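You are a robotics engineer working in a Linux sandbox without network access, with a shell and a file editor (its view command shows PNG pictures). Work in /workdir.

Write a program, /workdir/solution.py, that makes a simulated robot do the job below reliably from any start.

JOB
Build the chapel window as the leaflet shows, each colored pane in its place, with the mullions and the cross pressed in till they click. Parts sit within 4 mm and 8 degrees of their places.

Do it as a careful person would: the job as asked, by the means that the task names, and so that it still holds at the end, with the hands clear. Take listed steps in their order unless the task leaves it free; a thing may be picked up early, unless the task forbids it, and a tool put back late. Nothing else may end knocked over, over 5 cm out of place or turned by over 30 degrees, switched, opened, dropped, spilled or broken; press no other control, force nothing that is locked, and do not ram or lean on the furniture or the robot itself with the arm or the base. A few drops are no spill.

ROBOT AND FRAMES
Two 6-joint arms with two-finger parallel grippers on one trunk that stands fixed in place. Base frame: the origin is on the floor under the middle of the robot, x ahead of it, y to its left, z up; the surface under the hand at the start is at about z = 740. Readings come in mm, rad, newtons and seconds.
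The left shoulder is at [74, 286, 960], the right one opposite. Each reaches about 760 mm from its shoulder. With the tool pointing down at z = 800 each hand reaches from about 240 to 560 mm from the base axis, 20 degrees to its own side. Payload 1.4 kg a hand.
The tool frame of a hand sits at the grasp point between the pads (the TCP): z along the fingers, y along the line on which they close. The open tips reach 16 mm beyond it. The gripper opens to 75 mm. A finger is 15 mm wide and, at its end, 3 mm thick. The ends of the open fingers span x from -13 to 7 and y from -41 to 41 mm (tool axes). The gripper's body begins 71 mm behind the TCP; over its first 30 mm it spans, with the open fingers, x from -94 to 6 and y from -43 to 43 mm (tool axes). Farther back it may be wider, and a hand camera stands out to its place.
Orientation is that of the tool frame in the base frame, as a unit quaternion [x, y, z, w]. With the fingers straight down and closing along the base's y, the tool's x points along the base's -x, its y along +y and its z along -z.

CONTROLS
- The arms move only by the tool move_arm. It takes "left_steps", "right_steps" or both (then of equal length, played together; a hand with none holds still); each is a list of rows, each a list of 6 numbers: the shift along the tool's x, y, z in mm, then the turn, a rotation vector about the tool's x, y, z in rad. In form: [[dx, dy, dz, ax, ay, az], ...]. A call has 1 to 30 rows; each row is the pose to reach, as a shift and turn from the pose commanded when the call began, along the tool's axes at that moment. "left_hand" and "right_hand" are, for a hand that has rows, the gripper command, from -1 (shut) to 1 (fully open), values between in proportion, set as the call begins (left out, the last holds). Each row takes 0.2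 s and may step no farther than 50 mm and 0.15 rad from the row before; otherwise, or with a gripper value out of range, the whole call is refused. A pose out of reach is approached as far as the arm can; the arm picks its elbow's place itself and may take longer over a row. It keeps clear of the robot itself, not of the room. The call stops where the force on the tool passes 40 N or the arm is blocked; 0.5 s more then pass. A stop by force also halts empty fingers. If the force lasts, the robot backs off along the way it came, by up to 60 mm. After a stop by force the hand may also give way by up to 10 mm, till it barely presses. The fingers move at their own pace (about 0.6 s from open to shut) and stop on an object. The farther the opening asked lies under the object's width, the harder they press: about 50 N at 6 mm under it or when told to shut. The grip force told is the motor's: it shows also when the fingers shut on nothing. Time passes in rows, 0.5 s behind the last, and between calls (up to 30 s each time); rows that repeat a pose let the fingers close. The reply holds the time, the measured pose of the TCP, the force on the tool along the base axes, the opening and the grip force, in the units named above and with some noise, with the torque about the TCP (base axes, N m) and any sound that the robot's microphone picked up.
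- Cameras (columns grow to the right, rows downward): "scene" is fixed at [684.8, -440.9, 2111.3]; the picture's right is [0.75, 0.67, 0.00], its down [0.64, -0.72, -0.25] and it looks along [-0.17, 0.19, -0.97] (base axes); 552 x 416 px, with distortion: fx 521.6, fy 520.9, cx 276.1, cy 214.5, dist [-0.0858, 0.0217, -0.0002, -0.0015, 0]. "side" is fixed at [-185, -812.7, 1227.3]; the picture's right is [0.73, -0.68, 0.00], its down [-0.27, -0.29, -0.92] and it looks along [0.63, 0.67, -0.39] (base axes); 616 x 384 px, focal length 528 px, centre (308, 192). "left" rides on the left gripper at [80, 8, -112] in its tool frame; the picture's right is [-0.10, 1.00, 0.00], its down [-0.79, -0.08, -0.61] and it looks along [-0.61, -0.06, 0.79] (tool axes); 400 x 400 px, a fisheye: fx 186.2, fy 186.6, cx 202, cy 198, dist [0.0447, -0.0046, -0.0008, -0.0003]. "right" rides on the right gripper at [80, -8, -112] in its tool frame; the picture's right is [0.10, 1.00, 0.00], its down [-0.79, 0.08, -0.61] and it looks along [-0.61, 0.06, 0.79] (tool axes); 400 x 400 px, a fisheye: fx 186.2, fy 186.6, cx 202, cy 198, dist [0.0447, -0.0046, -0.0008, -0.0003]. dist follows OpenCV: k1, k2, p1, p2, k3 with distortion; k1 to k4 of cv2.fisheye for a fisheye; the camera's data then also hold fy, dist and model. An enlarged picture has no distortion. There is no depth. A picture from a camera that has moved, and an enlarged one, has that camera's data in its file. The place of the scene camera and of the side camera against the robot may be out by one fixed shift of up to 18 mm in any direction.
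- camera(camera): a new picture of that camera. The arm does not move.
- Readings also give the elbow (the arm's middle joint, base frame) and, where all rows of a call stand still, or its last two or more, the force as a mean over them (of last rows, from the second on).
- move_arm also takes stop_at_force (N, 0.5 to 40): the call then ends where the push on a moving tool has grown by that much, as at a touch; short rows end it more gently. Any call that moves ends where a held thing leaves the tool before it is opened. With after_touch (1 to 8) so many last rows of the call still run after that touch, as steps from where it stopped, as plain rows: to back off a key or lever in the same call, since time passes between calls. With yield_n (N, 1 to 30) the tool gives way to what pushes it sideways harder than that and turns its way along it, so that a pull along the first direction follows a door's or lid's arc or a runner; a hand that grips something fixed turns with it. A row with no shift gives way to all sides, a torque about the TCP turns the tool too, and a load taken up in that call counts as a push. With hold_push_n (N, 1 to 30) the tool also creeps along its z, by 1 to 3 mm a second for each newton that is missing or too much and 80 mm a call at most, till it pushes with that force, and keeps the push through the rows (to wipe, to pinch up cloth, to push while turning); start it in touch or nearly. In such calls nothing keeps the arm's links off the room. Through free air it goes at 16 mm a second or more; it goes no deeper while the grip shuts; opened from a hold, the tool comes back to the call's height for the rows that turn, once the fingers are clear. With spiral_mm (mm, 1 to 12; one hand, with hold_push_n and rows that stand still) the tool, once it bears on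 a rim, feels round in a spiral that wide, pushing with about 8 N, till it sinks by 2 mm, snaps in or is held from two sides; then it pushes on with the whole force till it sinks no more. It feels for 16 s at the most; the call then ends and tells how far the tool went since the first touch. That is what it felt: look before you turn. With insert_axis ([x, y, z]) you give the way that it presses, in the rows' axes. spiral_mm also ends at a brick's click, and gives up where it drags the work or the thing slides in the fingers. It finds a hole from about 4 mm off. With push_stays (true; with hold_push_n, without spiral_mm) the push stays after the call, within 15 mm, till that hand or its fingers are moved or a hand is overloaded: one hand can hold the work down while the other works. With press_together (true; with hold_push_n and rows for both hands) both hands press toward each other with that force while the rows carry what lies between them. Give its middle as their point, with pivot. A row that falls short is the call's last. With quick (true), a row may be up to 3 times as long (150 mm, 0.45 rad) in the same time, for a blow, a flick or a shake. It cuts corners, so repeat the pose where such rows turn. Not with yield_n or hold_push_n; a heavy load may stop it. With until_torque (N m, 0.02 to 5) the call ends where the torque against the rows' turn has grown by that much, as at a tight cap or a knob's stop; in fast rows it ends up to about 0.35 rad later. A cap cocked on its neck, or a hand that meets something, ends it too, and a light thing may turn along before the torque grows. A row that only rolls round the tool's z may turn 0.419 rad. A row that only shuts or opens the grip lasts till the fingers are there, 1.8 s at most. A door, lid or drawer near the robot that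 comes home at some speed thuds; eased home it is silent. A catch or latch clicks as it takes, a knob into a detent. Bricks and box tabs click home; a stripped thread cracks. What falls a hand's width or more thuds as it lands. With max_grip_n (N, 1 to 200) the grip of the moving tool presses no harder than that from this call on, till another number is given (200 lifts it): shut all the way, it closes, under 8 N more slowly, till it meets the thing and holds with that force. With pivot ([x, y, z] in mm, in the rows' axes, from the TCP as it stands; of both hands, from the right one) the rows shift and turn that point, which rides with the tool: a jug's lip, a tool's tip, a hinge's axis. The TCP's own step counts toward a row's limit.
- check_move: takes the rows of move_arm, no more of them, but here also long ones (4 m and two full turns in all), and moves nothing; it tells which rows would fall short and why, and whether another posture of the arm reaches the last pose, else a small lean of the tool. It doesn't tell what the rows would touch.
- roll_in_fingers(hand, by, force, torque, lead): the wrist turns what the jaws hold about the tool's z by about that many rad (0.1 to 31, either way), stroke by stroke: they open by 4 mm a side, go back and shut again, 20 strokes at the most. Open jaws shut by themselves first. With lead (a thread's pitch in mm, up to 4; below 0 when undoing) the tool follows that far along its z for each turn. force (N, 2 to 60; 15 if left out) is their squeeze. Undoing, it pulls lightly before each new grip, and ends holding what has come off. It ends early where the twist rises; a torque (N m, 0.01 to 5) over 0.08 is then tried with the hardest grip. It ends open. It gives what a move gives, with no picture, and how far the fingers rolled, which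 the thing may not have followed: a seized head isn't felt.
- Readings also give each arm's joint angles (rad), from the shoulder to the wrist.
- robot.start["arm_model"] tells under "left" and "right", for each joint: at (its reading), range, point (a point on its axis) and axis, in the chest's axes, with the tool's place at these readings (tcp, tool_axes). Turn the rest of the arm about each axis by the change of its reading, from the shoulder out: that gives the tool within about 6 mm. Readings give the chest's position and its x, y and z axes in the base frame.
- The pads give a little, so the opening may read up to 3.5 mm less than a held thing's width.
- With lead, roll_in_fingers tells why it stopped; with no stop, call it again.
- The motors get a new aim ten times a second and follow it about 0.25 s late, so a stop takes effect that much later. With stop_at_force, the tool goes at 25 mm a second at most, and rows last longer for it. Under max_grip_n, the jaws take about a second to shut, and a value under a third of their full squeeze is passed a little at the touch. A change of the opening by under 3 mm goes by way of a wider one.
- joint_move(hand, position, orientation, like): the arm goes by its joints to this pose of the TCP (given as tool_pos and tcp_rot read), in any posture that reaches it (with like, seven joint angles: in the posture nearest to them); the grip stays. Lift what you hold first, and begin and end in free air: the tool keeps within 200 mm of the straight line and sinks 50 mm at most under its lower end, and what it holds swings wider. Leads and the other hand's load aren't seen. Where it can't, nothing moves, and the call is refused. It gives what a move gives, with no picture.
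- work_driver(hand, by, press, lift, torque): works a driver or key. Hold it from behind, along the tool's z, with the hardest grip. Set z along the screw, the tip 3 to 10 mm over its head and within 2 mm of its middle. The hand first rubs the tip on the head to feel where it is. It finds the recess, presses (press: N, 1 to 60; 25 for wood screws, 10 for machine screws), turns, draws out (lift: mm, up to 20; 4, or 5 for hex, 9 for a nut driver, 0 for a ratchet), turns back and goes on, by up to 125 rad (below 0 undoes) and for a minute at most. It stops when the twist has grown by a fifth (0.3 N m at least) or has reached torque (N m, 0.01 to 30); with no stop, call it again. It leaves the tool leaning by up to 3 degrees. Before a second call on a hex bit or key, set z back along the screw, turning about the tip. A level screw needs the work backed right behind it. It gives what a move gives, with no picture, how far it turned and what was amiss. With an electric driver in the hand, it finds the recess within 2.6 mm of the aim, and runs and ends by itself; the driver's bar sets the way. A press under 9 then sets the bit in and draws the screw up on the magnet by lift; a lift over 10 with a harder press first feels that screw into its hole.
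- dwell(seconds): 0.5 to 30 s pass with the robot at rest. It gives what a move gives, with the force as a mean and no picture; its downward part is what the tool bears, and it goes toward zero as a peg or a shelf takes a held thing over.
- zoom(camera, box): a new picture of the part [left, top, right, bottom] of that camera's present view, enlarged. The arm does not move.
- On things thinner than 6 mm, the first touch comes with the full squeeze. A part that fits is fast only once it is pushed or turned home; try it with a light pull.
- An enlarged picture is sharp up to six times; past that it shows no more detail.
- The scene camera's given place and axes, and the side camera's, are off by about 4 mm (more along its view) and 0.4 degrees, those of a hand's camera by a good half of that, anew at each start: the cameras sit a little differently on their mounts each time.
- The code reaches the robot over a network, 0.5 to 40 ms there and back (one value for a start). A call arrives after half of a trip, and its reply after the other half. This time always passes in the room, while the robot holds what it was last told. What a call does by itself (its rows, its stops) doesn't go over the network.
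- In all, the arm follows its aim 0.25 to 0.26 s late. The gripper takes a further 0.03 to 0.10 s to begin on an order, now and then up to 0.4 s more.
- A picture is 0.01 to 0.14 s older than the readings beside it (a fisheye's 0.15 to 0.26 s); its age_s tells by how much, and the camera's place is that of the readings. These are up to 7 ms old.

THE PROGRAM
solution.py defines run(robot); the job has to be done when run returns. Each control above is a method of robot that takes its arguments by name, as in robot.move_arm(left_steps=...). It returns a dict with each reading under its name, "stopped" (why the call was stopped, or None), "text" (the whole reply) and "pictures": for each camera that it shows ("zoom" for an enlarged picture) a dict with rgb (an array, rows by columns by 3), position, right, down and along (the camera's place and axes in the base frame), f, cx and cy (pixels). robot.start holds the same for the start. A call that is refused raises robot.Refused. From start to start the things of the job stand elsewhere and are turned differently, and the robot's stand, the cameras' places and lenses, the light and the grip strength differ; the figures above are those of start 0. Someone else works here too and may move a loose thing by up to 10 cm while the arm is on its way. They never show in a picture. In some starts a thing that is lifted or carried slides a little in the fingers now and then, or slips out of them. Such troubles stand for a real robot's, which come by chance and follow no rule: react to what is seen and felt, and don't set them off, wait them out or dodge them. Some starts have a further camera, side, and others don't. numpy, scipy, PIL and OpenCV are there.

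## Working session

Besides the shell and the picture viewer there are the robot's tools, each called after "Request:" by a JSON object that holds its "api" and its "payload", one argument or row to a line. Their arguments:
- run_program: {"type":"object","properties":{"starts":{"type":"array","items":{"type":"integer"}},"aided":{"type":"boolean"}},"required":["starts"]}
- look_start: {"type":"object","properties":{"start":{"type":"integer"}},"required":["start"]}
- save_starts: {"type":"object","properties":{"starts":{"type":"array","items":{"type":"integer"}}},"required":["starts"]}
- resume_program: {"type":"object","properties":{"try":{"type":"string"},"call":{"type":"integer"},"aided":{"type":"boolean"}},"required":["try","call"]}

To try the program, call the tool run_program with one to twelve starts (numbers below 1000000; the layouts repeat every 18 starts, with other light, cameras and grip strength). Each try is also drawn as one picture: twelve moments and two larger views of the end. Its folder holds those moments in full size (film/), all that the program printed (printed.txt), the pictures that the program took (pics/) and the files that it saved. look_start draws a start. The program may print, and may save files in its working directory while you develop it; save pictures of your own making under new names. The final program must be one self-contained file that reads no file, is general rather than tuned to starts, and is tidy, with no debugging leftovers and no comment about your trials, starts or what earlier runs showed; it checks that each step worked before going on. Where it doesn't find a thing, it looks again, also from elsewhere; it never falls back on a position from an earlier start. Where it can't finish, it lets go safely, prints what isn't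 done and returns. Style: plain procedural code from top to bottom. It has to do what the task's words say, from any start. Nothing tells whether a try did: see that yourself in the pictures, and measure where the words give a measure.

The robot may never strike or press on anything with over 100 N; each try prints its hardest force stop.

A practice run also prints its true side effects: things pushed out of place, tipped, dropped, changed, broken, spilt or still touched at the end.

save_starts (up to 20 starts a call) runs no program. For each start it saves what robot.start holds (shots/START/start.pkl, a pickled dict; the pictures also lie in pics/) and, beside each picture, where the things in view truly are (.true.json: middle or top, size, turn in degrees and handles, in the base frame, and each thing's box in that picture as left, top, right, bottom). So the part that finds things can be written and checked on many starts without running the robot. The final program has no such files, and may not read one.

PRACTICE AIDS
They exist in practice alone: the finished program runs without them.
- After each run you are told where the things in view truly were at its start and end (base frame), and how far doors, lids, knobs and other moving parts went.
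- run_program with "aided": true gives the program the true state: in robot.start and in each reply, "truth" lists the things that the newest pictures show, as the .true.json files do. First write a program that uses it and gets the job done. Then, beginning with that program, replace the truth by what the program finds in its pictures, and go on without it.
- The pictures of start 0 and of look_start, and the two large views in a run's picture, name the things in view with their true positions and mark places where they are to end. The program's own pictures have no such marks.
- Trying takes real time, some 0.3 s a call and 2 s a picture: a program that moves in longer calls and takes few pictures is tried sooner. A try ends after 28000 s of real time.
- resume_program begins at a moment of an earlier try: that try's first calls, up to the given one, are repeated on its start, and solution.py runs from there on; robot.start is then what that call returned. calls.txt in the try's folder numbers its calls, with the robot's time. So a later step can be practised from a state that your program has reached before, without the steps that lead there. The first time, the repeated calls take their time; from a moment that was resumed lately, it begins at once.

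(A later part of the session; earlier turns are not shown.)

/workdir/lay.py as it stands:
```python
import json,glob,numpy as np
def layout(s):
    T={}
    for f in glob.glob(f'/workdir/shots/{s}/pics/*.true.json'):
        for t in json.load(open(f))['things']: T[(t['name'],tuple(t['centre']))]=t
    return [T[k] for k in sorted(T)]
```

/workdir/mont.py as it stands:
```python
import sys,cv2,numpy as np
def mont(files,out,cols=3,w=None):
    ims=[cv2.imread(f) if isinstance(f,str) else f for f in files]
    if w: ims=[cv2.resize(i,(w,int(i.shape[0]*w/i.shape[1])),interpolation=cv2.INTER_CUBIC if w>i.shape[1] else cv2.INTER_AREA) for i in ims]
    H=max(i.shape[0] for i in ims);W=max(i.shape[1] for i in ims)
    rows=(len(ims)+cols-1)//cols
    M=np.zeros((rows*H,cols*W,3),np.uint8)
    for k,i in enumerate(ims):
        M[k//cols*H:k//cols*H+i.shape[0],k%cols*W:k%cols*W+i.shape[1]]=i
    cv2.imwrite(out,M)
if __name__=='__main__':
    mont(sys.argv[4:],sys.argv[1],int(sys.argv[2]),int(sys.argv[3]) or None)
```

```bash
cd /workdir && cat src/p7_job.py hooks.py e10.py e3.py build.py ed.py
```

```text
# ---------------------------------------------------------------- handling a part

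def outline_of(name):
    return apply(things[name]["pose"], SHAPES[things[name]["shape"]]["points"])


def inspect(arm, name):
    """Look at a part that stands ahead of the hand."""
    view, base = picture(arm), things[name]["base"]
    if not sight(arm, base, [view]):
        raise Trouble(f"the {base} is not where it was")
    if base != name and not refit(name, [view], things[name]["pose"] @ shift(z=8), [(0.8, 0.6, 0.1, 0.02, 0.01, 0.02)]):
        raise Trouble(f"{name} is not in the {base}")


def check_grip(arm, views):
    """See how the held part sits in the fingers: it may have slid or swung between the pads."""
    if not refit(arm.held, views, arm.tool @ shift(z=5), [(1, 1, 1, 0.02, 0.02, 0.02), (5, 1, 6, 0.02, 0.06, 0.02)]):
        raise Trouble(f"{arm.held} is not seen in the hand")
    arm.grip = inverse(arm.tool) @ things[arm.held]["pose"]


def grab(move):
    arm, name = move.arm, move.name

    def goal(rise=0.0):
        return shift(z=rise) @ things[name]["pose"] @ move.grasp

    above = outline_of(name)[:, 2].max() - apply(goal(), [(6, 0, 16)])[0, 2] + 18
    travel(arm, joints_for(arm.hand, goal(above)), min(75, move.width + 14))
    inspect(arm, name)
    settle(arm, goal(above - 5), TIPS, 2.5, 0.03)
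    slide(arm, goal(3))
    settle(arm, goal(), TIPS, 1.0, 0.02)
    set_fingers(arm, 0)
    say("closed", arm.opening, step_between(goal(), arm.tool))
    if not -4.5 < arm.opening - move.width < 3:
        raise Trouble(f"the fingers did not close on {name}")
    arm.held, arm.grip = name, shift(y=step_between(goal(), arm.tool)[1]) @ inverse(arm.tool) @ things[name]["pose"]
    things[name]["base"] = arm.hand


def pick(move):
    grab(move)
    slide(move.arm, shift(z=45) @ move.arm.tool)
    check_grip(move.arm, [picture(move.arm)])


def press_home(arm, catches):
    """Push straight down, harder each time, till so many catches have been heard to take."""
    for push in (3, 5, 8):
        drive(arm, [joints_for(arm.hand, shift(z=-1.5) @ arm.tool)], push)
        say("push", push, arm.force, belief.latched)
        if belief.latched >= catches:
            break


def press_on_top(arm, name, catches):
    """Press a part home with the shut finger tips."""
    set_fingers(arm, 0)
    corners = np.array([(6, 0, 15.6), (-7.4, 0, 15.6)])
    tip = corners[apply(arm.tool, corners)[:, 2].argmin()]
    top = apply(things[name]["pose"], [(0, 0, SHAPES[things[name]["shape"]]["points"][:, 2].max())])[0]
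    goal = shift(*top - apply(arm.tool, [tip])[0]) @ arm.tool
    slide(arm, shift(z=6) @ goal)
    settle(arm, shift(z=4) @ goal, tip, 1.0, 0.05)
    slide(arm, goal)
    say("touch", apply(arm.tool, [tip])[0] - top, arm.force)
    press_home(arm, catches)
    say("pressed", apply(arm.tool, [tip])[0] - top, arm.force)
    slide(arm, shift(z=25) @ arm.tool)


def let_go(move):
    arm, name, place = move.arm, move.name, move.place
    arm.held = None
    things[name].update(base="plinth", pose=place_pose(place) @ move.twist)
    set_fingers(arm, move.width + 10)
    slide(arm, shift(z=50) @ arm.tool)
    view = picture(arm)
    sight(arm, "plinth", [view])
    before = things[name]["pose"]
    refit(name, [view, close_up(arm, view, outline_of(name))], before, [(1, 1, 3, 0.02, 0.02, 0.02)])
    say("placed", name, step_between(before, things[name]["pose"]), "latched", belief.latched)
    if kind_of(name) not in ("light", "gable", "cross"):
        things[name]["pose"] = before


def put(move):
    arm, name, place = move.arm, move.name, move.place

    def goal(rise):
        return place_pose(place, rise) @ move.twist @ inverse(arm.grip)

    def miss():
        return apply(inverse(place_pose(place) @ move.twist) @ things[name]["pose"], [foot])[0] - foot

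    def foot_in_tool():
        return apply(arm.grip, [foot])[0]

    def look():
        view = picture(arm)
        mouth = apply(place_pose(place, place.entry), circle(place.span, 0, corners=8))
        views = [view, close_up(arm, view, np.vstack([mouth, apply(things[name]["pose"], [foot])]))]
        check_grip(arm, views)
        if not sight(arm, "plinth", views):
            raise Trouble("the plinth is not where it was")
        if place.on != "plinth":
            refit(place.on, views, things[place.on]["pose"], [(1.2, 0.6, 0.3, 0.01, 0.002, 0.005)])
        say("look", miss() - [0, 0, place.entry])

    foot = apply(inverse(move.twist), [(0, 0, 0)])[0]
    asides = (-40, 40) if kind_of(name) == "gable" and move.width == 30 else (0,)
    hovers = joints_for(arm.hand, goal(place.entry + 25) @ shift(y=np.array(asides)))
    travel(arm, hovers[leeway(hovers).argmax()])
    look()
    for attempt in range(4):
        slide(arm, goal(place.entry + 10))
        look()
        settle(arm, goal(max(place.entry + 2.5, place.release)), foot_in_tool(), 0.7, 0.015)
        say("over", miss() - [0, 0, place.entry], arm.force)
        if place.release > place.entry:
            break
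        slide(arm, goal(place.entry - 5))
        say("at -5", miss() - [0, 0, place.entry], arm.force)
        if miss()[2] < place.entry - 3:
            break
    else:
        raise Trouble(f"{name} does not go in")
    if place.catches and not place.release:
        slide(arm, goal(0))
        say("down", miss(), arm.force)
        press_home(arm, place.catches)
    let_go(move)
    if place.catches and place.release:
        press_on_top(arm, name, place.catches)


def reseat(name, place, catches):
    """Take hold of a part that sits in its place, and press it home again."""
    move = plan_move(name, things[name]["pose"], place)
    say("reseat", name, move.cost)
    if np.isfinite(move.cost):
        move.twist = np.eye(4)
        grab(move)
        press_home(move.arm, catches)
        let_go(move)


RECESS_DEPTH, SOCKET_DEPTH, GABLE_DEPTH, BOSS_DEPTH = 6.0, 16.0, 11.0, 12.0
MULLION_TOP = PLINTH_TOP - SOCKET_DEPTH + MULLION_LENGTH


def leaflet():
    """The leaflet's steps in their order: the shape of the part, and its place."""
    def place(x, y, z, entry, span, release=0.0, catches=0, on="plinth"):
        return SimpleNamespace(on=on, pose=shift(x, y, z), entry=entry, span=span, release=release, catches=catches)

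    window = SOCKETS[0][1]
    steps = [("light", place(x, y, PLINTH_TOP - RECESS_DEPTH, RECESS_DEPTH, 25)) for x, y in RECESSES]
    steps += [("mullion", place(x, y, PLINTH_TOP - SOCKET_DEPTH, SOCKET_DEPTH, 25, catches=k + 1))
              for k, (x, y) in enumerate(SOCKETS)]
    for row, paints in enumerate(PANE_ROWS):
        z = PLINTH_TOP + row * PANE_HEIGHT
        steps += [(paint + " pane", place(x, window, z, MULLION_TOP - z, 42, release=MULLION_TOP - z + 4))
                  for x, paint in zip((-64, 0, 64), paints)]
    steps.append(("gable", place(0, window, MULLION_TOP - GABLE_DEPTH, GABLE_DEPTH, 110, release=GABLE_DEPTH + 3)))
    steps.append(("cross", place(0, 0, GABLE_TOP - BOSS_DEPTH, BOSS_DEPTH, 22, catches=5, on="gable")))
    return steps
# ---- development hooks
import pickle,time,sys,os
np.set_printoptions(precision=2,suppress=True,linewidth=220)
DEV=SimpleNamespace(pics=[],n=0,t0=time.time(),calls=0,last=None,truth={},log=open('dev.txt','w'),keep=True)
def say(*a):
    DEV.log.write('[%d %.0fs] '%(DEV.calls,time.time()-DEV.t0)+' '.join(str(x) for x in a)+'\n');DEV.log.flush()
def state(): return {k:dict(v) for k,v in things.items()}
def overlay(view,names,k=2):
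    im=cv2.resize(view['rgb'].astype(np.uint8)[:,:,::-1],None,fx=k,fy=k,interpolation=cv2.INTER_CUBIC)
    e=visible_edges(view,names,900)
    if len(e['at']):
        u=project(view,e['at']);o,c=edge_offsets(view,e,u,2)
        for p,oo,cc,cr,sc in zip(u,o,c,e['crease'],e['scale']):
            good=cc>.3 and abs(oo)<.4+2*np.hypot(.3,.15*sc)
            cv2.circle(im,tuple(int(round(((x+.5)*k-.5)*8)) for x in p),7,((255,255,0) if good else (255,0,255)) if cr else ((0,255,0) if good else (0,0,255)),-1,cv2.LINE_AA,3)
    return im
_fit=fit
def fit(names,views,centre,spread,search=True):
    st=state();r=_fit(names,views,centre,spread,search);DEV.n+=1
    tw=step_between(shift(*centre),r[0]@shift(*centre))
    say('  fit#%d'%DEV.n,names[0],len(views),'found %.2f'%r[1],'move',tw[:3].round(1),(tw[3:]/DEG).round(1))
    vs=[]
    for v in views:
        if 'id' not in v:
            v['id']=len(DEV.pics);DEV.pics.append(1);cv2.imwrite('view%03d.png'%v['id'],v['rgb'].astype(np.uint8)[:,:,::-1])
        vs.append({k:x for k,x in v.items() if k not in('rgb','maps')})
    with open('fits.pkl','ab') as f: pickle.dump(dict(n=DEV.n,names=names,views=vs,centre=centre,spread=spread,state=st,casts=dict(casts),result=r),f)
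    return r
class Spy:
    def __init__(s,robot): s.r=robot;s.start=robot.start;s.Refused=robot.Refused
    def __getattr__(s,k):
        def f(**a):
            DEV.calls+=1;r=getattr(s.r,k)(**a)
            for t in r.get('truth') or []: DEV.truth.setdefault(t['name'],[]).append(t)
            if r.get('heard') or r.get('stopped'): say('   !!',k,r.get('heard'),r.get('stopped'))
            for key in r:
                if 'out of reach' in key: say('   !!',key,r[key])
            DEV.last=r;return r
        return f
def guarded(f):
    def run(robot):
        import traceback
        try: f(Spy(robot))
        except BaseException: say(traceback.format_exc())
        pickle.dump({'state':state(),'truth':{k:v[-6:] for k,v in DEV.truth.items()}},open('end.pkl','wb'))
    return run
def checkpoint(k):
    A={h:{a:b for a,b in vars(x).items() if a!='robot'} for h,x in arms.items()}
    pickle.dump((state(),vars(belief),A,dict(casts),DEV.calls),open('ck%02d.pkl'%k,'wb'));say('checkpoint',k,'call',DEV.calls)
def resume(robot,path):
    st,b,A,c,DEV.calls=pickle.load(open(path,'rb'));things.update(st);vars(belief).update(b);casts.update(c)
    for h in A: arms[h]=SimpleNamespace(robot=robot,**A[h])

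_settle=settle;_drive=drive
def settle(arm,goal,tip,*a,**k):
    DEV.goal=(goal,tip);DEV.trail=[]
    try: _settle(arm,goal,tip,*a,**k)
    finally: DEV.goal=None;say('    settle',a,' '.join(DEV.trail))
def drive(arm,*a,**k):
    _drive(arm,*a,**k)
    if getattr(DEV,'goal',None):
        g,t=DEV.goal;d=apply(arm.tool,[t])[0]-apply(g,[t])[0]
        DEV.trail.append('(%.1f %.1f %.1f|%.1f)'%(*d,length(step_between(g,arm.tool)[3:])/DEG))
def tell(robot,cam='scene'):
    r=robot.camera(camera=cam)
    return ' '.join('%s%d:%.0f/%.0f/%.0f t%d'%(t['name'][-7:-6],t['centre'][1],t['foot_top_z'][0],t['centre'][2],t['foot_top_z'][1],t['tilt']) for t in r.get('truth') or [] if 'mull' in t['name'] or 'gable' in t['name'])
@guarded
def run(robot):
    survey(robot)
    steps=leaflet();placed={}
    variant=int(abs(robot.start['left_tool_pos'][0])*10)%2 if VARIANT is None else VARIANT
    say('VARIANT',variant)
    for k,(shape_name,place) in enumerate(steps):
        if k not in (2,3,4,5,15,16): continue
        checkpoint(k)
        if k==16 and variant: place.release=7
        names=[n for n,t in things.items() if t['shape']==shape_name and t['base']!='plinth']
        move=min((plan_move(n,things[n]['pose'],place) for n in names),key=lambda m:m.cost)
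        say('=====',shape_name,'cost %.2f'%move.cost,move.name,move.arm.hand,move.width,'tilt %.0f'%(np.arccos(-move.grasp[2,2])/DEG))
        pick(move);put(move);placed[k]=move.name
        if k<6:
            for _ in range(2):
                if belief.latched<k-1: reseat(move.name,place,k-1)
        if k>=5: say(tell(robot))
    for _ in range(3): press_on_top(move.arm,'cross',0);say('again',belief.latched)
    say('END latched',belief.latched,tell(robot))
VARIANT=1
FROM=None
def snapshot(robot,tag):
    for cam in ('scene','left','right'):
        p=robot.camera(camera=cam)['pictures'][cam];cv2.imwrite('tr_%s_%s.png'%(tag,cam),p['rgb'][:,:,::-1])
@guarded
def run(robot):
    if FROM: resume(robot,'/workdir/runs/%s/ck%02d.pkl'%FROM)
    else: survey(robot)
    steps=leaflet();placed={}
    for k,(shape_name,place) in enumerate(steps):
        if FROM and k<FROM[1]: continue
        checkpoint(k)
        for attempt in range(2):
            names=[n for n,t in things.items() if t['shape']==shape_name and t['base']!='plinth']
            move=min((plan_move(n,things[n]['pose'],place) for n in names),key=lambda m:m.cost)
            say('=====',shape_name,'cost %.2f'%move.cost)
            if not np.isfinite(move.cost): break
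            say(move.name,move.arm.hand,move.width,'tilt %.0f'%(np.arccos(-move.grasp[2,2])/DEG))
            try:
                pick(move);put(move);placed[k]=move.name
                if 'pane' in shape_name and belief.latched<4:
                    for j in (2+(k-6)%3,3+(k-6)%3):
                        if belief.latched<4: reseat(placed[j],steps[j][1],4)
                if shape_name=='gable' and belief.latched<4: reseat('gable',place,4)
                if shape_name=='cross':
                    for _ in range(2):
                        if belief.latched<5: reseat('cross',place,5)
                break
            except Trouble as e:
                say('TROUBLE',e);arm=move.arm;snapshot(robot,'%d_%d'%(k,attempt))
                was=arm.held;arm.held=None;resync(arm);set_fingers(arm,70);slide(arm,shift(z=40)@arm.tool)
                travel(arm,PARKED);snapshot(robot,'%d_%db'%(k,attempt))
                if was:
                    if 'mullion' in was: return
                    del things[was];break
                base=things[move.name]['base'];v=scene_view(robot)
                set_down(base,places_for(base,v,1)[0]);say('confirm',confirm(base) is not None)
    for arm in arms.values(): travel(arm,PARKED)
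    say('END latched',belief.latched)
import glob,sys
def text(): return ''.join(open(f).read() for f in sorted(glob.glob('/workdir/src/p*.py')))
if __name__=='__main__':
    open('/workdir/lib.py','w').write(text())
    if len(sys.argv)>1:
        open('/workdir/solution.py','w').write(text()+''.join('\n\n'+open(f).read() for f in sys.argv[1:] if f!='final'))
def sub(p,a,b,n=1):
    p='/workdir/'+p;s=open(p).read();assert a in s,(p,a);open(p,'w').write(s.replace(a,b) if n==0 else s.replace(a,b,n))
def between(p,a,b,new):
    p='/workdir/'+p;s=open(p).read();i=s.index(a);j=s.index(b,i) if b else len(s);open(p,'w').write(s[:i]+new+s[j:])
```

```bash
cd /workdir; cat t15.py; cat vf.py; ls; ls runs | tail -30
```

```text
exec(open('off.py').read())
ST=pickle.load(open('stands.pkl','rb'))
def full_world(s):
    world(s);S=startof(s)
    for n in ('leaflet stand','other stand','holder','cross'): things[n]=dict(ST[s][n])
    for n,t in things.items(): t['base']=n
    things['shelf']={'shape':'shelf','pose':np.eye(4),'base':'shelf'}
    for h in SIDE: arms[h]=make_arm(SimpleNamespace(start=S),h)
if __name__=='__main__':
  for s in map(int,sys.argv[1:]):
    full_world(s);out=[]
    for shape_name,place in leaflet():
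        names=[n for n,t in things.items() if t['shape']==shape_name and (t['base']!='plinth')]
        t=time.time();move=min((plan_move(n,things[n]['pose'],place) for n in names),key=lambda m:m.cost)
        n=move.name if np.isfinite(move.cost) else names[0]
        out.append('%s%d/%d(%.1f)'%(move.arm.hand[0],move.width,np.arccos(-move.grasp[2,2])/DEG,move.cost) if np.isfinite(move.cost) else '--')
        things[n].update(base='plinth',pose=place_pose(place))
    print(s,' '.join(out),flush=True)
# vf.py run n[:view] ... -> v/a.png
exec(open('off.py').read())
F=fits(sys.argv[1]);ims=[]
for a in sys.argv[2:]:
    plain=a.endswith('p');a=a.rstrip('p')
    n,k=(a+':0').split(':')[:2];r=F[int(n)];v=restore(r)[int(k)]
    im=overlay(v,r['names'],2) if not plain else v['rgb'][:,:,::-1].astype(np.uint8)
    im=cv2.resize(im,(int(im.shape[1]*620/im.shape[0]),620),interpolation=cv2.INTER_AREA if not plain else cv2.INTER_CUBIC)
    cv2.putText(im,a,(5,20),0,.7,(0,255,255),2);ims.append(im)
mont(ims,'v/a.png',min(3,len(ims)) if len(ims)!=4 else 2)
__pycache__
a.txt
a1.py
b.txt
build.py
c0.py
dev.py
e1.py
e10.py
e2.py
e3.py
e5.py
e6.py
e7.py
e8.py
e9.py
ed.py
hooks.py
k0.py
kin.py
lay.py
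lib.py
mont.py
off.py
pics
plot.py
reach.py
rect.py
runs
shots
solution.py
src
st.py
stands.pkl
start0
summ.py
t1.py
t10.py
t11.py
t12.py
t13.py
t14.py
t15.py
t16.py
t17.py
t18.py
t19.py
t2.py
t20.py
t21.py
t22.py
t23.py
t3.py
t4.py
t5.py
t6.py
t7.py
t8.py
t9.py
v
vf.py
011_start0
011_start2
011_start4
011_start9
012_start0
012_start4
013_start0
013_start4
014_start4
015_start0
015_start5
016_start0
016_start5
017_start0
017_start7
018_start7
019_start7
021_start4
022_start0
022_start1
022_start11
022_start13
023_start11
024_start11
025_start11
026_start11
027_start0
027_start13
027_start16
027_start4
```

View /workdir/start0/pics/000_scene.png

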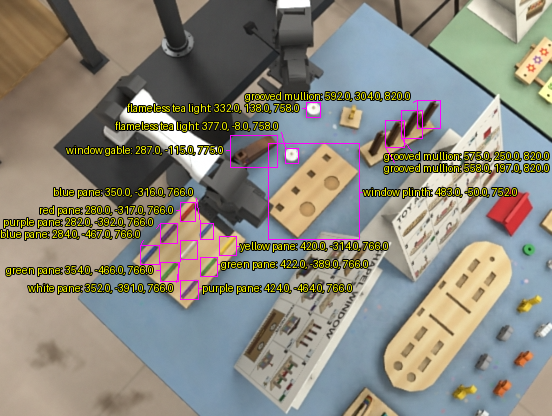

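```bash
cd /workdir && grep -v "fit#" runs/027_start0/dev.txt | cut -c1-200 | tail -60; cat off.py | head -60
```

```text
[139 396s]     settle (0.7, 0.015) (0.1 -0.2 1.8|0.3) (0.2 -0.3 1.6|0.3) (0.2 -0.3 0.8|0.3)
[139 396s] over [-0.34 -0.21  3.27] [-2.3  6.1 -1.4]
[140 399s] at -5 [-2.14 -2.71  2.34] [-0.4  0.9  0.7]
[143 405s] look [-3.84  1.42  9.79]
[144 409s]     settle (0.7, 0.015) (0.3 0.5 -1.0|0.5)
[144 409s] over [ 0.47 -0.31  1.51] [-0.9 -0.5 -0.9]
[145 412s] at -5 [-0.47 -0.04 -2.49] [-0.8  2.4 -0.1]
[148 418s] look [-0.03  0.95  8.74]
[150 425s]     settle (0.7, 0.015) (0.9 -2.3 2.9|0.4) (0.2 0.4 0.1|0.4)
[150 425s] over [ 0.36 -0.2   2.6 ] [ 0.7 -1.7 -0.2]
[151 428s] at -5 [ 0.6  -1.86 -3.51] [ 2.  -2.2 -0.4]
[152 432s] down [ 0.18 -2.11  4.  ] [ 0.7 -0.5 -0.1]
[153 434s]    !! move_arm snap None
[153 434s] push 3 [0.4 2.1 1.2] 4
[157 442s] placed mullion 4 [-0.07  0.19  0.48  0.    0.   -0.01] latched 4
[158 443s] w-115:740/775/810 t0 m-145:748/823/897 t0 m-81:748/823/897 t0 m-17:748/823/897 t0
[158 443s] checkpoint 15 call 158
[158 443s] ===== gable cost 0.55 gable right 28 tilt 24
[164 463s]     settle (2.5, 0.03) (0.1 -0.3 -1.5|0.5)
[168 469s]     settle (1.0, 0.02) (-1.2 -0.4 -0.0|0.7) (0.6 1.5 0.2|0.1) (0.2 0.2 0.1|0.4)
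[169 471s] closed 27.7 [-0.08  0.2   0.07  0.01  0.    0.  ]
[174 486s] look [ 0.74 -2.83 29.33]
[177 493s] look [-0.94 -1.01 11.96]
[179 500s]     settle (0.7, 0.015) (1.0 -1.0 -0.9|0.6) (0.5 -0.3 -0.5|0.4)
[179 500s] over [-0.31 -0.55  2.52] [4.8 4.1 2.2]
[183 507s] placed gable [ 0.12 -0.3   0.17 -0.02 -0.   -0.  ] latched 4
[184 508s] w-49:886/921/956 t0 m-145:748/823/897 t0 m-81:748/823/897 t0 m-17:748/823/897 t0
[184 508s] checkpoint 16 call 184
[184 508s] ===== cross cost 0.53 cross right 38 tilt 40
[189 518s]     settle (2.5, 0.03) (-1.8 -2.8 -4.7|0.8) (1.7 1.5 2.6|0.3) (0.4 -0.1 -0.1|0.2)
[194 525s]     settle (1.0, 0.02) (0.2 0.5 2.4|0.1) (0.2 0.5 2.2|0.1) (0.1 0.4 1.9|0.1) (-0.0 0.2 1.7|0.2)
[195 528s] closed 37.3 [-1.19  0.4  -1.21 -0.    0.   -0.  ]
[200 546s] look [ 1.52 -4.17 29.07]
[203 553s] look [0.45 1.23 5.93]
[206 561s]     settle (0.7, 0.015) (-1.3 -0.8 1.7|0.2) (-1.4 -1.1 -3.0|0.5) (-0.0 -0.1 -0.6|0.1)
[206 561s] over [-0.08 -0.17  1.94] [ 0.4  0.4 -0.8]
[207 564s] at -5 [ 0.16 -0.34 -2.66] [1.  0.5 0.8]
[210 572s] look [-0.38 -0.09  8.27]
[211 575s]     settle (0.7, 0.015) (-0.1 0.1 -1.0|0.6)
[211 575s] over [ 0.03 -0.08  1.5 ] [ 0.6  0.2 -1.7]
[212 578s] at -5 [-0.41 -0.15 -2.02] [-1.1 -1.2 -0.6]
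[215 584s] look [-0.17  0.04  8.72]
[219 595s]     settle (0.7, 0.015) (0.5 0.6 1.6|0.1) (-1.2 -0.8 -1.5|0.5) (1.1 1.0 4.8|0.8) (0.2 0.2 -1.2|0.2)
[219 595s] over [ 0.22 -0.34  1.26] [-0.8 -1.6 -1.5]
[220 598s] at -5 [ 0.49 -0.33 -1.45] [0.9 1.3 1.4]
[223 604s] look [-0.25 -0.38  9.09]
[224 608s]     settle (0.7, 0.015) (-0.1 0.1 -0.7|0.6)
[224 608s] over [ 0.09 -0.1   1.79] [ 0.2  0.4 -0.2]
[225 611s] at -5 [-0.54 -1.42 -2.07] [2.3 2.3 2.4]
[225 611s] Traceback (most recent call last):
  File "solution.py", line 1316, in run
    try: f(Spy(robot))
         ~^^^^^^^^^^^^
  File "solution.py", line 1355, in run
    pick(move);put(move);placed[k]=move.name
               ~~~^^^^^^
  File "solution.py", line 1231, in put
    raise Trouble(f"{name} does not go in")
<run_path>.Trouble: cross does not go in

import os;os.environ["OPENBLAS_NUM_THREADS"]="1"
# offline helpers: exec after lib
import pickle,glob,time,sys
import build
exec(build.text())
import kin
from mont import mont
from lay import layout
np.set_printoptions(precision=3,suppress=True,linewidth=200)
def load(run): return pickle.load(open(glob.glob(f'/workdir/runs/{run}/log.pkl')[0],'rb'))
def startof(s): return pickle.load(open(f'/workdir/shots/{s}/start.pkl','rb'))
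def tp(t): return shift(*t['centre'][:2],t['foot_top_z'][0])@turn(Z,t['yaw']*DEG)
def world(s):
    things.clear();L=layout(s);g=lambda n:[t for t in L if n in t['name']]
    things['plinth']={'shape':'plinth','pose':tp(g('plinth')[0])}
    things['gable']={'shape':'gable','pose':tp(g('gable')[0])}
    for i,t in enumerate(g('light')): things[f'light{i}']={'shape':'light','pose':tp(t)}
    for i,t in enumerate(g('pane')): things[f'pane{i}']={'shape':t['name'],'pose':tp(t)}
    things['pane rack']={'shape':'pane rack','pose':tp(g('white')[0])@shift(z=-6)}
    m=sorted(g('mull'),key=lambda t:-t['centre'][1]);a,b=np.array(m[0]['centre']),np.array(m[2]['centre'])
    R=on_table(*(a+(b-a)*.75)[:2],np.arctan2(*(b-a)[1::-1]))
    things['mullion rack']={'shape':'mullion rack','pose':R}
    for i,(x,y) in enumerate(RACK_SOCKETS): things[f'mullion{i}']={'shape':'mullion','pose':R@shift(x,y,6)}
    for c,p in startof(s)['pictures'].items(): learn_cast(make_view(c,p))
def hand(p):
    for k in [k for k in things if k.startswith(('finger','palm'))]: del things[k]
    if p['cam'] in SIDE:
        T=kin.read(p['r'],p['cam']);o=p['r'][p['cam']+'_opening']/2
        things['finger+']={'shape':'finger+','pose':T@shift(y=o)};things['finger-']={'shape':'finger-','pose':T@shift(y=-o)};things['palm']={'shape':'palm','pose':T}
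def overlay(view,names,k=2,box=None):
    im=cv2.resize(view['rgb'].astype(np.uint8)[:,:,::-1],None,fx=k,fy=k,interpolation=cv2.INTER_CUBIC)
    e=visible_edges(view,names,900)
    if len(e['at']):
        u=project(view,e['at']);o,c=edge_offsets(view,e,u,2)
        for p,oo,cc,cr,sc in zip(u,o,c,e['crease'],e['scale']):
            good=cc>.3 and abs(oo)<.4+2*np.hypot(.3,.15*sc)
            cv2.circle(im,tuple(int(round(((x+.5)*k-.5)*8)) for x in p),7,((255,255,0) if good else (255,0,255)) if cr else ((0,255,0) if good else (0,0,255)),-1,cv2.LINE_AA,3)
    if box is not None: im=im[int(max(0,box[1])*k):int(box[3]*k),int(max(0,box[0])*k):int(box[2]*k)]
    return im
def dims(kind,make,par,groups,iters=4,free=None,verbose=True,extra=True):
    """groups: list of (state dict of things, names, views, spread). refines par (dict) and the poses."""
    keys=[k for k in par if free is None or k in free];bias=np.zeros(3)
    for it in range(iters):
        SHAPES[kind]=make(**par);base=SHAPES[kind]['edges']['at'];SHAPES[kind]['edges']['index']=np.arange(len(base))
        for s in SHAPES.values():
            if s is not SHAPES[kind]: s['edges']['index']=-np.ones(len(s['edges']['at']),int)
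        dP=[]
        for k in keys:
            E0=SHAPES[kind]['edges'];E1=make(**{**par,k:par[k]+2e-3})['edges']
            key=lambda E:np.c_[E['at'],(E['first']+E['second'])*.3]
            from scipy.spatial import cKDTree
            dd,ii=cKDTree(key(E1)).query(key(E0));dP.append((E1['at'][ii]-base)/2e-3*(dd<.02)[:,None])
        dP=np.stack(dP,-1);n=len(keys)+3;H=np.eye(n)*0.3;g=np.zeros(n);F=[];R=[]
        if not extra: H[-3:,-3:]+=np.eye(3)*1e9
        for st,names,views,spread in groups:
            things.clear();things.update(st);casts.update(views[0].get('casts',{}))
            c=things[names[0]]['pose'][:3,3]
            D,f,_=fit(names,views,c,spread,False);move_things(names,D);F.append(f)
            A=[];b=[]
            for v in views:
```

```bash
cd /workdir && grep -v "fit#" runs/022_start1/dev.txt | cut -c1-200 | tail -40; time python3 t15.py 0 1 3 6 10
```

```text
[294 871s]     settle (2.5, 0.03) (-0.8 1.0 1.9|0.6)
[296 875s] look [-1.08 -0.93  9.7 ]
[301 889s]     settle (0.7, 0.015) (1.2 1.9 1.0|0.2) (-1.3 -0.8 -2.6|0.6) (1.2 0.3 -1.5|0.1) (-0.0 -0.2 1.5|0.2) (-0.2 -0.2 0.8|0.2)
[301 889s] over [-0.29 -0.01  2.77] [-1.7 -1.6 -1.6]
[305 897s] placed pane 6 [ 0.    0.33  0.99 -0.01  0.   -0.  ] latched 4
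[305 897s] checkpoint 10 call 305
[305 897s] ===== yellow pane cost 1.15
[305 897s] pane 3 right 5 tilt 32
[309 910s]     settle (2.5, 0.03) (1.6 -1.9 -0.2|0.2)
[318 925s]     settle (1.0, 0.02) (2.0 -0.5 1.7|0.5) (1.7 -0.4 1.5|0.4) (-0.6 0.6 -1.1|0.6) (-0.7 -0.1 -1.6|0.5) (-0.7 -0.1 -1.6|0.4) (-0.7 -0.1 -1.6|0.4) (-0.6 0.7 -1.5|0.5) (0.3 -0.5 0.9|0.2)
[319 927s] closed 4.1 [-0.1  -0.52 -1.08 -0.    0.    0.  ]
[324 942s] look [-3.85  2.35 24.04]
[327 950s]     settle (2.5, 0.03) (-2.4 -1.9 -0.1|0.3) (-2.7 -1.6 -2.1|0.5) (-0.5 -0.5 -1.3|0.2)
[329 953s] look [-1.96 -2.18  5.58]
[337 971s]     settle (0.7, 0.015) (-0.5 -0.9 0.6|0.6) (0.4 1.5 1.5|0.6) (-2.2 -0.6 -2.8|0.9) (-1.3 -0.6 -2.0|0.7) (-0.7 -0.3 -1.1|0.6) (-0.8 -0.0 -1.0|0.6) (2.0 0.7 2.6|0.2) (-0.8 -0.6 -1.5|0.6)
[337 971s] over [-0.99  0.32  0.48] [-2.4 -1.1 -1.6]
[338 973s]    !! move_arm pop None
[341 978s] placed pane 3 [-0.13 -0.12  0.31 -0.01 -0.   -0.  ] latched 3
[341 979s] reseat mullion 3 0.31608245283245373
[346 997s]     settle (2.5, 0.03) 
[350 1003s]     settle (1.0, 0.02) (0.6 -0.9 3.8|0.4) (-0.7 0.2 -1.6|0.4) (0.2 -0.3 -0.3|0.5)
[351 1006s] closed 15.1 [ 0.18 -0.35  0.44 -0.01 -0.    0.  ]
[352 1009s] push 2 [-0.5 -0.7  3.7] 3
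[353 1013s] push 4 [ 0.3 -0.1  5. ] 3
[354 1016s] push 6 [-0.9  0.   6.7] 3
[355 1019s] push 9 [-2.4  2.6  8.6] 3
[356 1022s] push 12 [-1.   0.5 11.7] 3
[357 1025s] push 16 [ 2.1 -0.7 16.6] 3
[358 1029s]    !! move_arm None stopped in row 6 (left hand): the arm was blocked; the commanded pose is now the measured one
[358 1029s] TROUBLE the left arm stopped: stopped in row 6 (left hand): the arm was blocked; the commanded pose is now the measured one
[370 1074s]    !! move_arm pop, pop, thud, thud, thud, thud None
[377 1107s] confirm False
[377 1107s] Traceback (most recent call last):
  File "solution.py", line 1305, in run
    try: f(Spy(robot))
         ~^^^^^^^^^^^^
  File "solution.py", line 1342, in run
    move=min((plan_move(n,things[n]['pose'],place) for n in names),key=lambda m:m.cost)
ValueError: min() iterable argument is empty

0 r38/24(0.1) r38/24(0.0) l16/24(0.1) l16/32(0.2) l16/48(0.5) l16/64(0.7) r56/40(0.3) r5/32(0.7) r56/24(0.0) r56/40(0.3) r56/32(0.2) r56/24(0.0) r56/40(0.3) r56/32(0.2) r5/40(0.6) r28/24(1.0) r38/40(0.5)
1 l38/24(0.0) l38/24(0.0) l16/40(0.3) l16/40(0.3) l16/40(0.3) l16/48(0.5) r56/40(0.4) r5/32(0.9) r5/48(1.2) r56/40(0.4) r5/32(0.9) r5/48(0.9) r56/40(0.4) r5/40(0.7) r5/48(2.0) r30/40(1.5) r10/56(0.6)
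3 l38/24(0.0) l38/24(0.0) l16/32(0.3) l16/40(0.3) l16/40(0.4) l16/48(0.5) -- l56/48(0.5) -- l56/56(0.7) -- r56/56(0.7) -- l5/48(2.4) r56/48(1.6) l28/32(0.2) l38/32(0.4)
6 l38/24(0.0) -- l16/32(0.2) l16/32(0.2) l16/40(0.3) l16/48(0.5) -- l56/48(0.6) -- l56/56(1.1) -- r56/56(1.5) -- -- -- l28/32(0.2) l38/40(0.4)
10 l38/24(0.0) -- l16/24(0.2) l16/24(1.2) -- -- r56/48(0.5) l5/32(0.6) -- r56/48(0.5) r56/48(0.6) r56/56(0.8) r56/48(0.5) r56/56(0.6) r56/48(2.5) l30/32(1.4) l10/40(0.3)
real	0m13.232s
user	0m12.373s
sys	0m0.760s
```

```bash
cd /workdir && cat > m1.py <<'EOF'
import cv2,sys,glob
from mont import mont
ims=[]
for s in sys.argv[1:]:
    f=glob.glob(f'shots/{s}/pics/*scene.png')[0]
    im=cv2.imread(f);cv2.putText(im,s,(5,20),0,.7,(0,255,255),2);ims.append(im)
mont(ims,'v/a.png',3)
EOF
python3 m1.py 3 6 8 10 12 14; cat lay.py; python3 t15.py 2 4 5 7 8 9 11 12 13 14 15 16 17
```

```text
import json,glob,numpy as np
def layout(s):
    T={}
    for f in glob.glob(f'/workdir/shots/{s}/pics/*.true.json'):
        for t in json.load(open(f))['things']: T[(t['name'],tuple(t['centre']))]=t
    return [T[k] for k in sorted(T)]
2 l38/24(0.0) l38/24(0.1) l16/32(0.2) l16/32(0.2) l16/40(0.3) l16/40(0.4) r56/56(0.6) r56/40(0.3) r56/24(0.1) r56/56(0.6) r56/40(0.3) r56/24(0.1) r5/48(0.8) r56/40(0.3) r56/24(0.1) r30/56(3.1) l38/40(0.4)
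4 l38/24(0.0) l38/40(0.3) l16/24(0.0) l16/24(0.1) l16/40(0.3) l16/56(0.6) r56/40(0.4) r5/32(0.7) r56/24(0.0) r56/40(0.4) r56/32(0.2) r5/32(0.5) r56/40(0.4) r56/32(0.2) r5/32(0.5) r30/40(1.6) r10/56(0.6)
5 l38/24(0.0) l38/24(0.0) l18/40(0.9) l18/32(0.4) l16/24(0.3) l16/24(0.0) r56/40(0.3) l5/48(0.8) r56/32(0.7) r56/40(0.3) r56/40(0.3) r56/40(0.3) r56/40(0.3) r56/40(0.3) r56/40(0.3) l30/32(1.4) l10/40(0.4)
7 l38/24(0.0) l38/24(0.1) l16/24(0.0) l16/24(0.0) l16/24(0.0) l16/32(0.2) r56/40(0.3) r56/24(0.0) r56/24(0.0) r56/40(0.3) r56/24(0.0) r5/24(0.3) r56/40(0.3) r56/24(0.0) r56/24(0.0) l28/24(0.3) l10/40(0.3)
8 l38/24(0.0) l38/24(0.0) l16/24(0.0) l16/24(0.0) l16/24(0.0) l16/24(0.0) r56/48(0.6) l56/32(0.3) -- l56/48(0.5) l56/48(1.1) -- r56/48(0.6) r5/48(0.8) l56/56(1.9) l28/24(0.2) l38/32(0.3)
9 l38/24(0.0) l38/24(0.0) l16/56(0.7) l16/40(0.4) l16/32(0.2) l16/24(0.0) r56/32(0.2) r5/31(4.5) -- r5/48(1.6) r56/40(0.4) -- r56/32(0.2) l5/48(1.0) -- l30/56(1.8) l10/56(1.4)
11 l38/24(0.1) l38/24(0.0) r16/56(0.6) l18/48(0.6) l16/40(0.3) l16/48(0.5) r56/24(0.0) r56/24(0.0) r56/24(0.1) r56/24(0.0) r56/24(0.0) r56/24(0.1) r56/24(0.0) r56/24(0.0) r56/24(0.1) r28/24(0.1) l10/56(0.6)
12 l38/24(0.0) l38/24(0.0) l16/24(0.1) l16/24(0.1) l16/32(0.2) l16/32(0.2) -- l5/48(0.8) r5/48(0.9) l5/40(1.6) r56/48(1.9) r56/48(0.5) l5/48(1.7) r56/56(0.8) r56/48(0.5) l28/32(0.2) l38/32(0.4)
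13 l38/24(0.1) l38/40(0.3) l16/24(0.0) l16/32(0.2) l16/40(0.4) r16/48(0.5) r56/32(0.2) r56/24(0.0) r56/24(0.0) r56/32(0.2) r56/24(0.0) r5/24(0.4) r56/32(0.2) r56/24(0.0) r56/15(0.1) r28/24(0.2) l10/56(0.9)
14 r38/24(0.0) l38/24(0.3) l16/64(0.9) l16/48(0.5) l16/32(0.2) l16/24(0.0) r56/32(0.2) r56/40(0.3) -- r56/32(0.2) r56/40(0.3) r56/48(0.5) r56/32(0.2) r56/40(0.3) r56/48(0.5) l30/48(1.8) l10/56(1.1)
15 l38/24(0.0) l38/24(0.0) l16/24(0.0) l16/24(0.1) l16/48(0.5) l16/64(1.1) r56/32(0.2) r5/32(1.0) r5/48(1.0) r56/32(0.2) r56/48(0.5) r5/48(0.9) r56/32(0.2) r5/40(0.6) r5/40(1.9) l30/40(1.5) r10/64(0.7)
16 l38/24(0.0) r38/32(0.2) l16/24(0.0) l16/24(0.0) l16/32(0.2) l16/48(0.5) r56/56(0.6) r56/40(0.4) r56/32(0.2) r56/56(0.6) r56/40(0.4) r56/32(0.2) r56/48(0.8) r56/40(0.4) r56/32(0.2) l28/40(0.3) l10/56(0.7)
17 l38/24(0.0) l38/40(0.3) l16/24(0.1) l16/32(0.2) l16/48(0.5) l16/64(0.8) r56/40(0.3) r5/40(0.6) r56/24(0.0) r56/40(0.3) r56/24(0.1) r56/24(0.0) r56/40(0.3) r56/24(0.1) r56/24(0.0) r28/24(0.7) r10/56(0.6)
```

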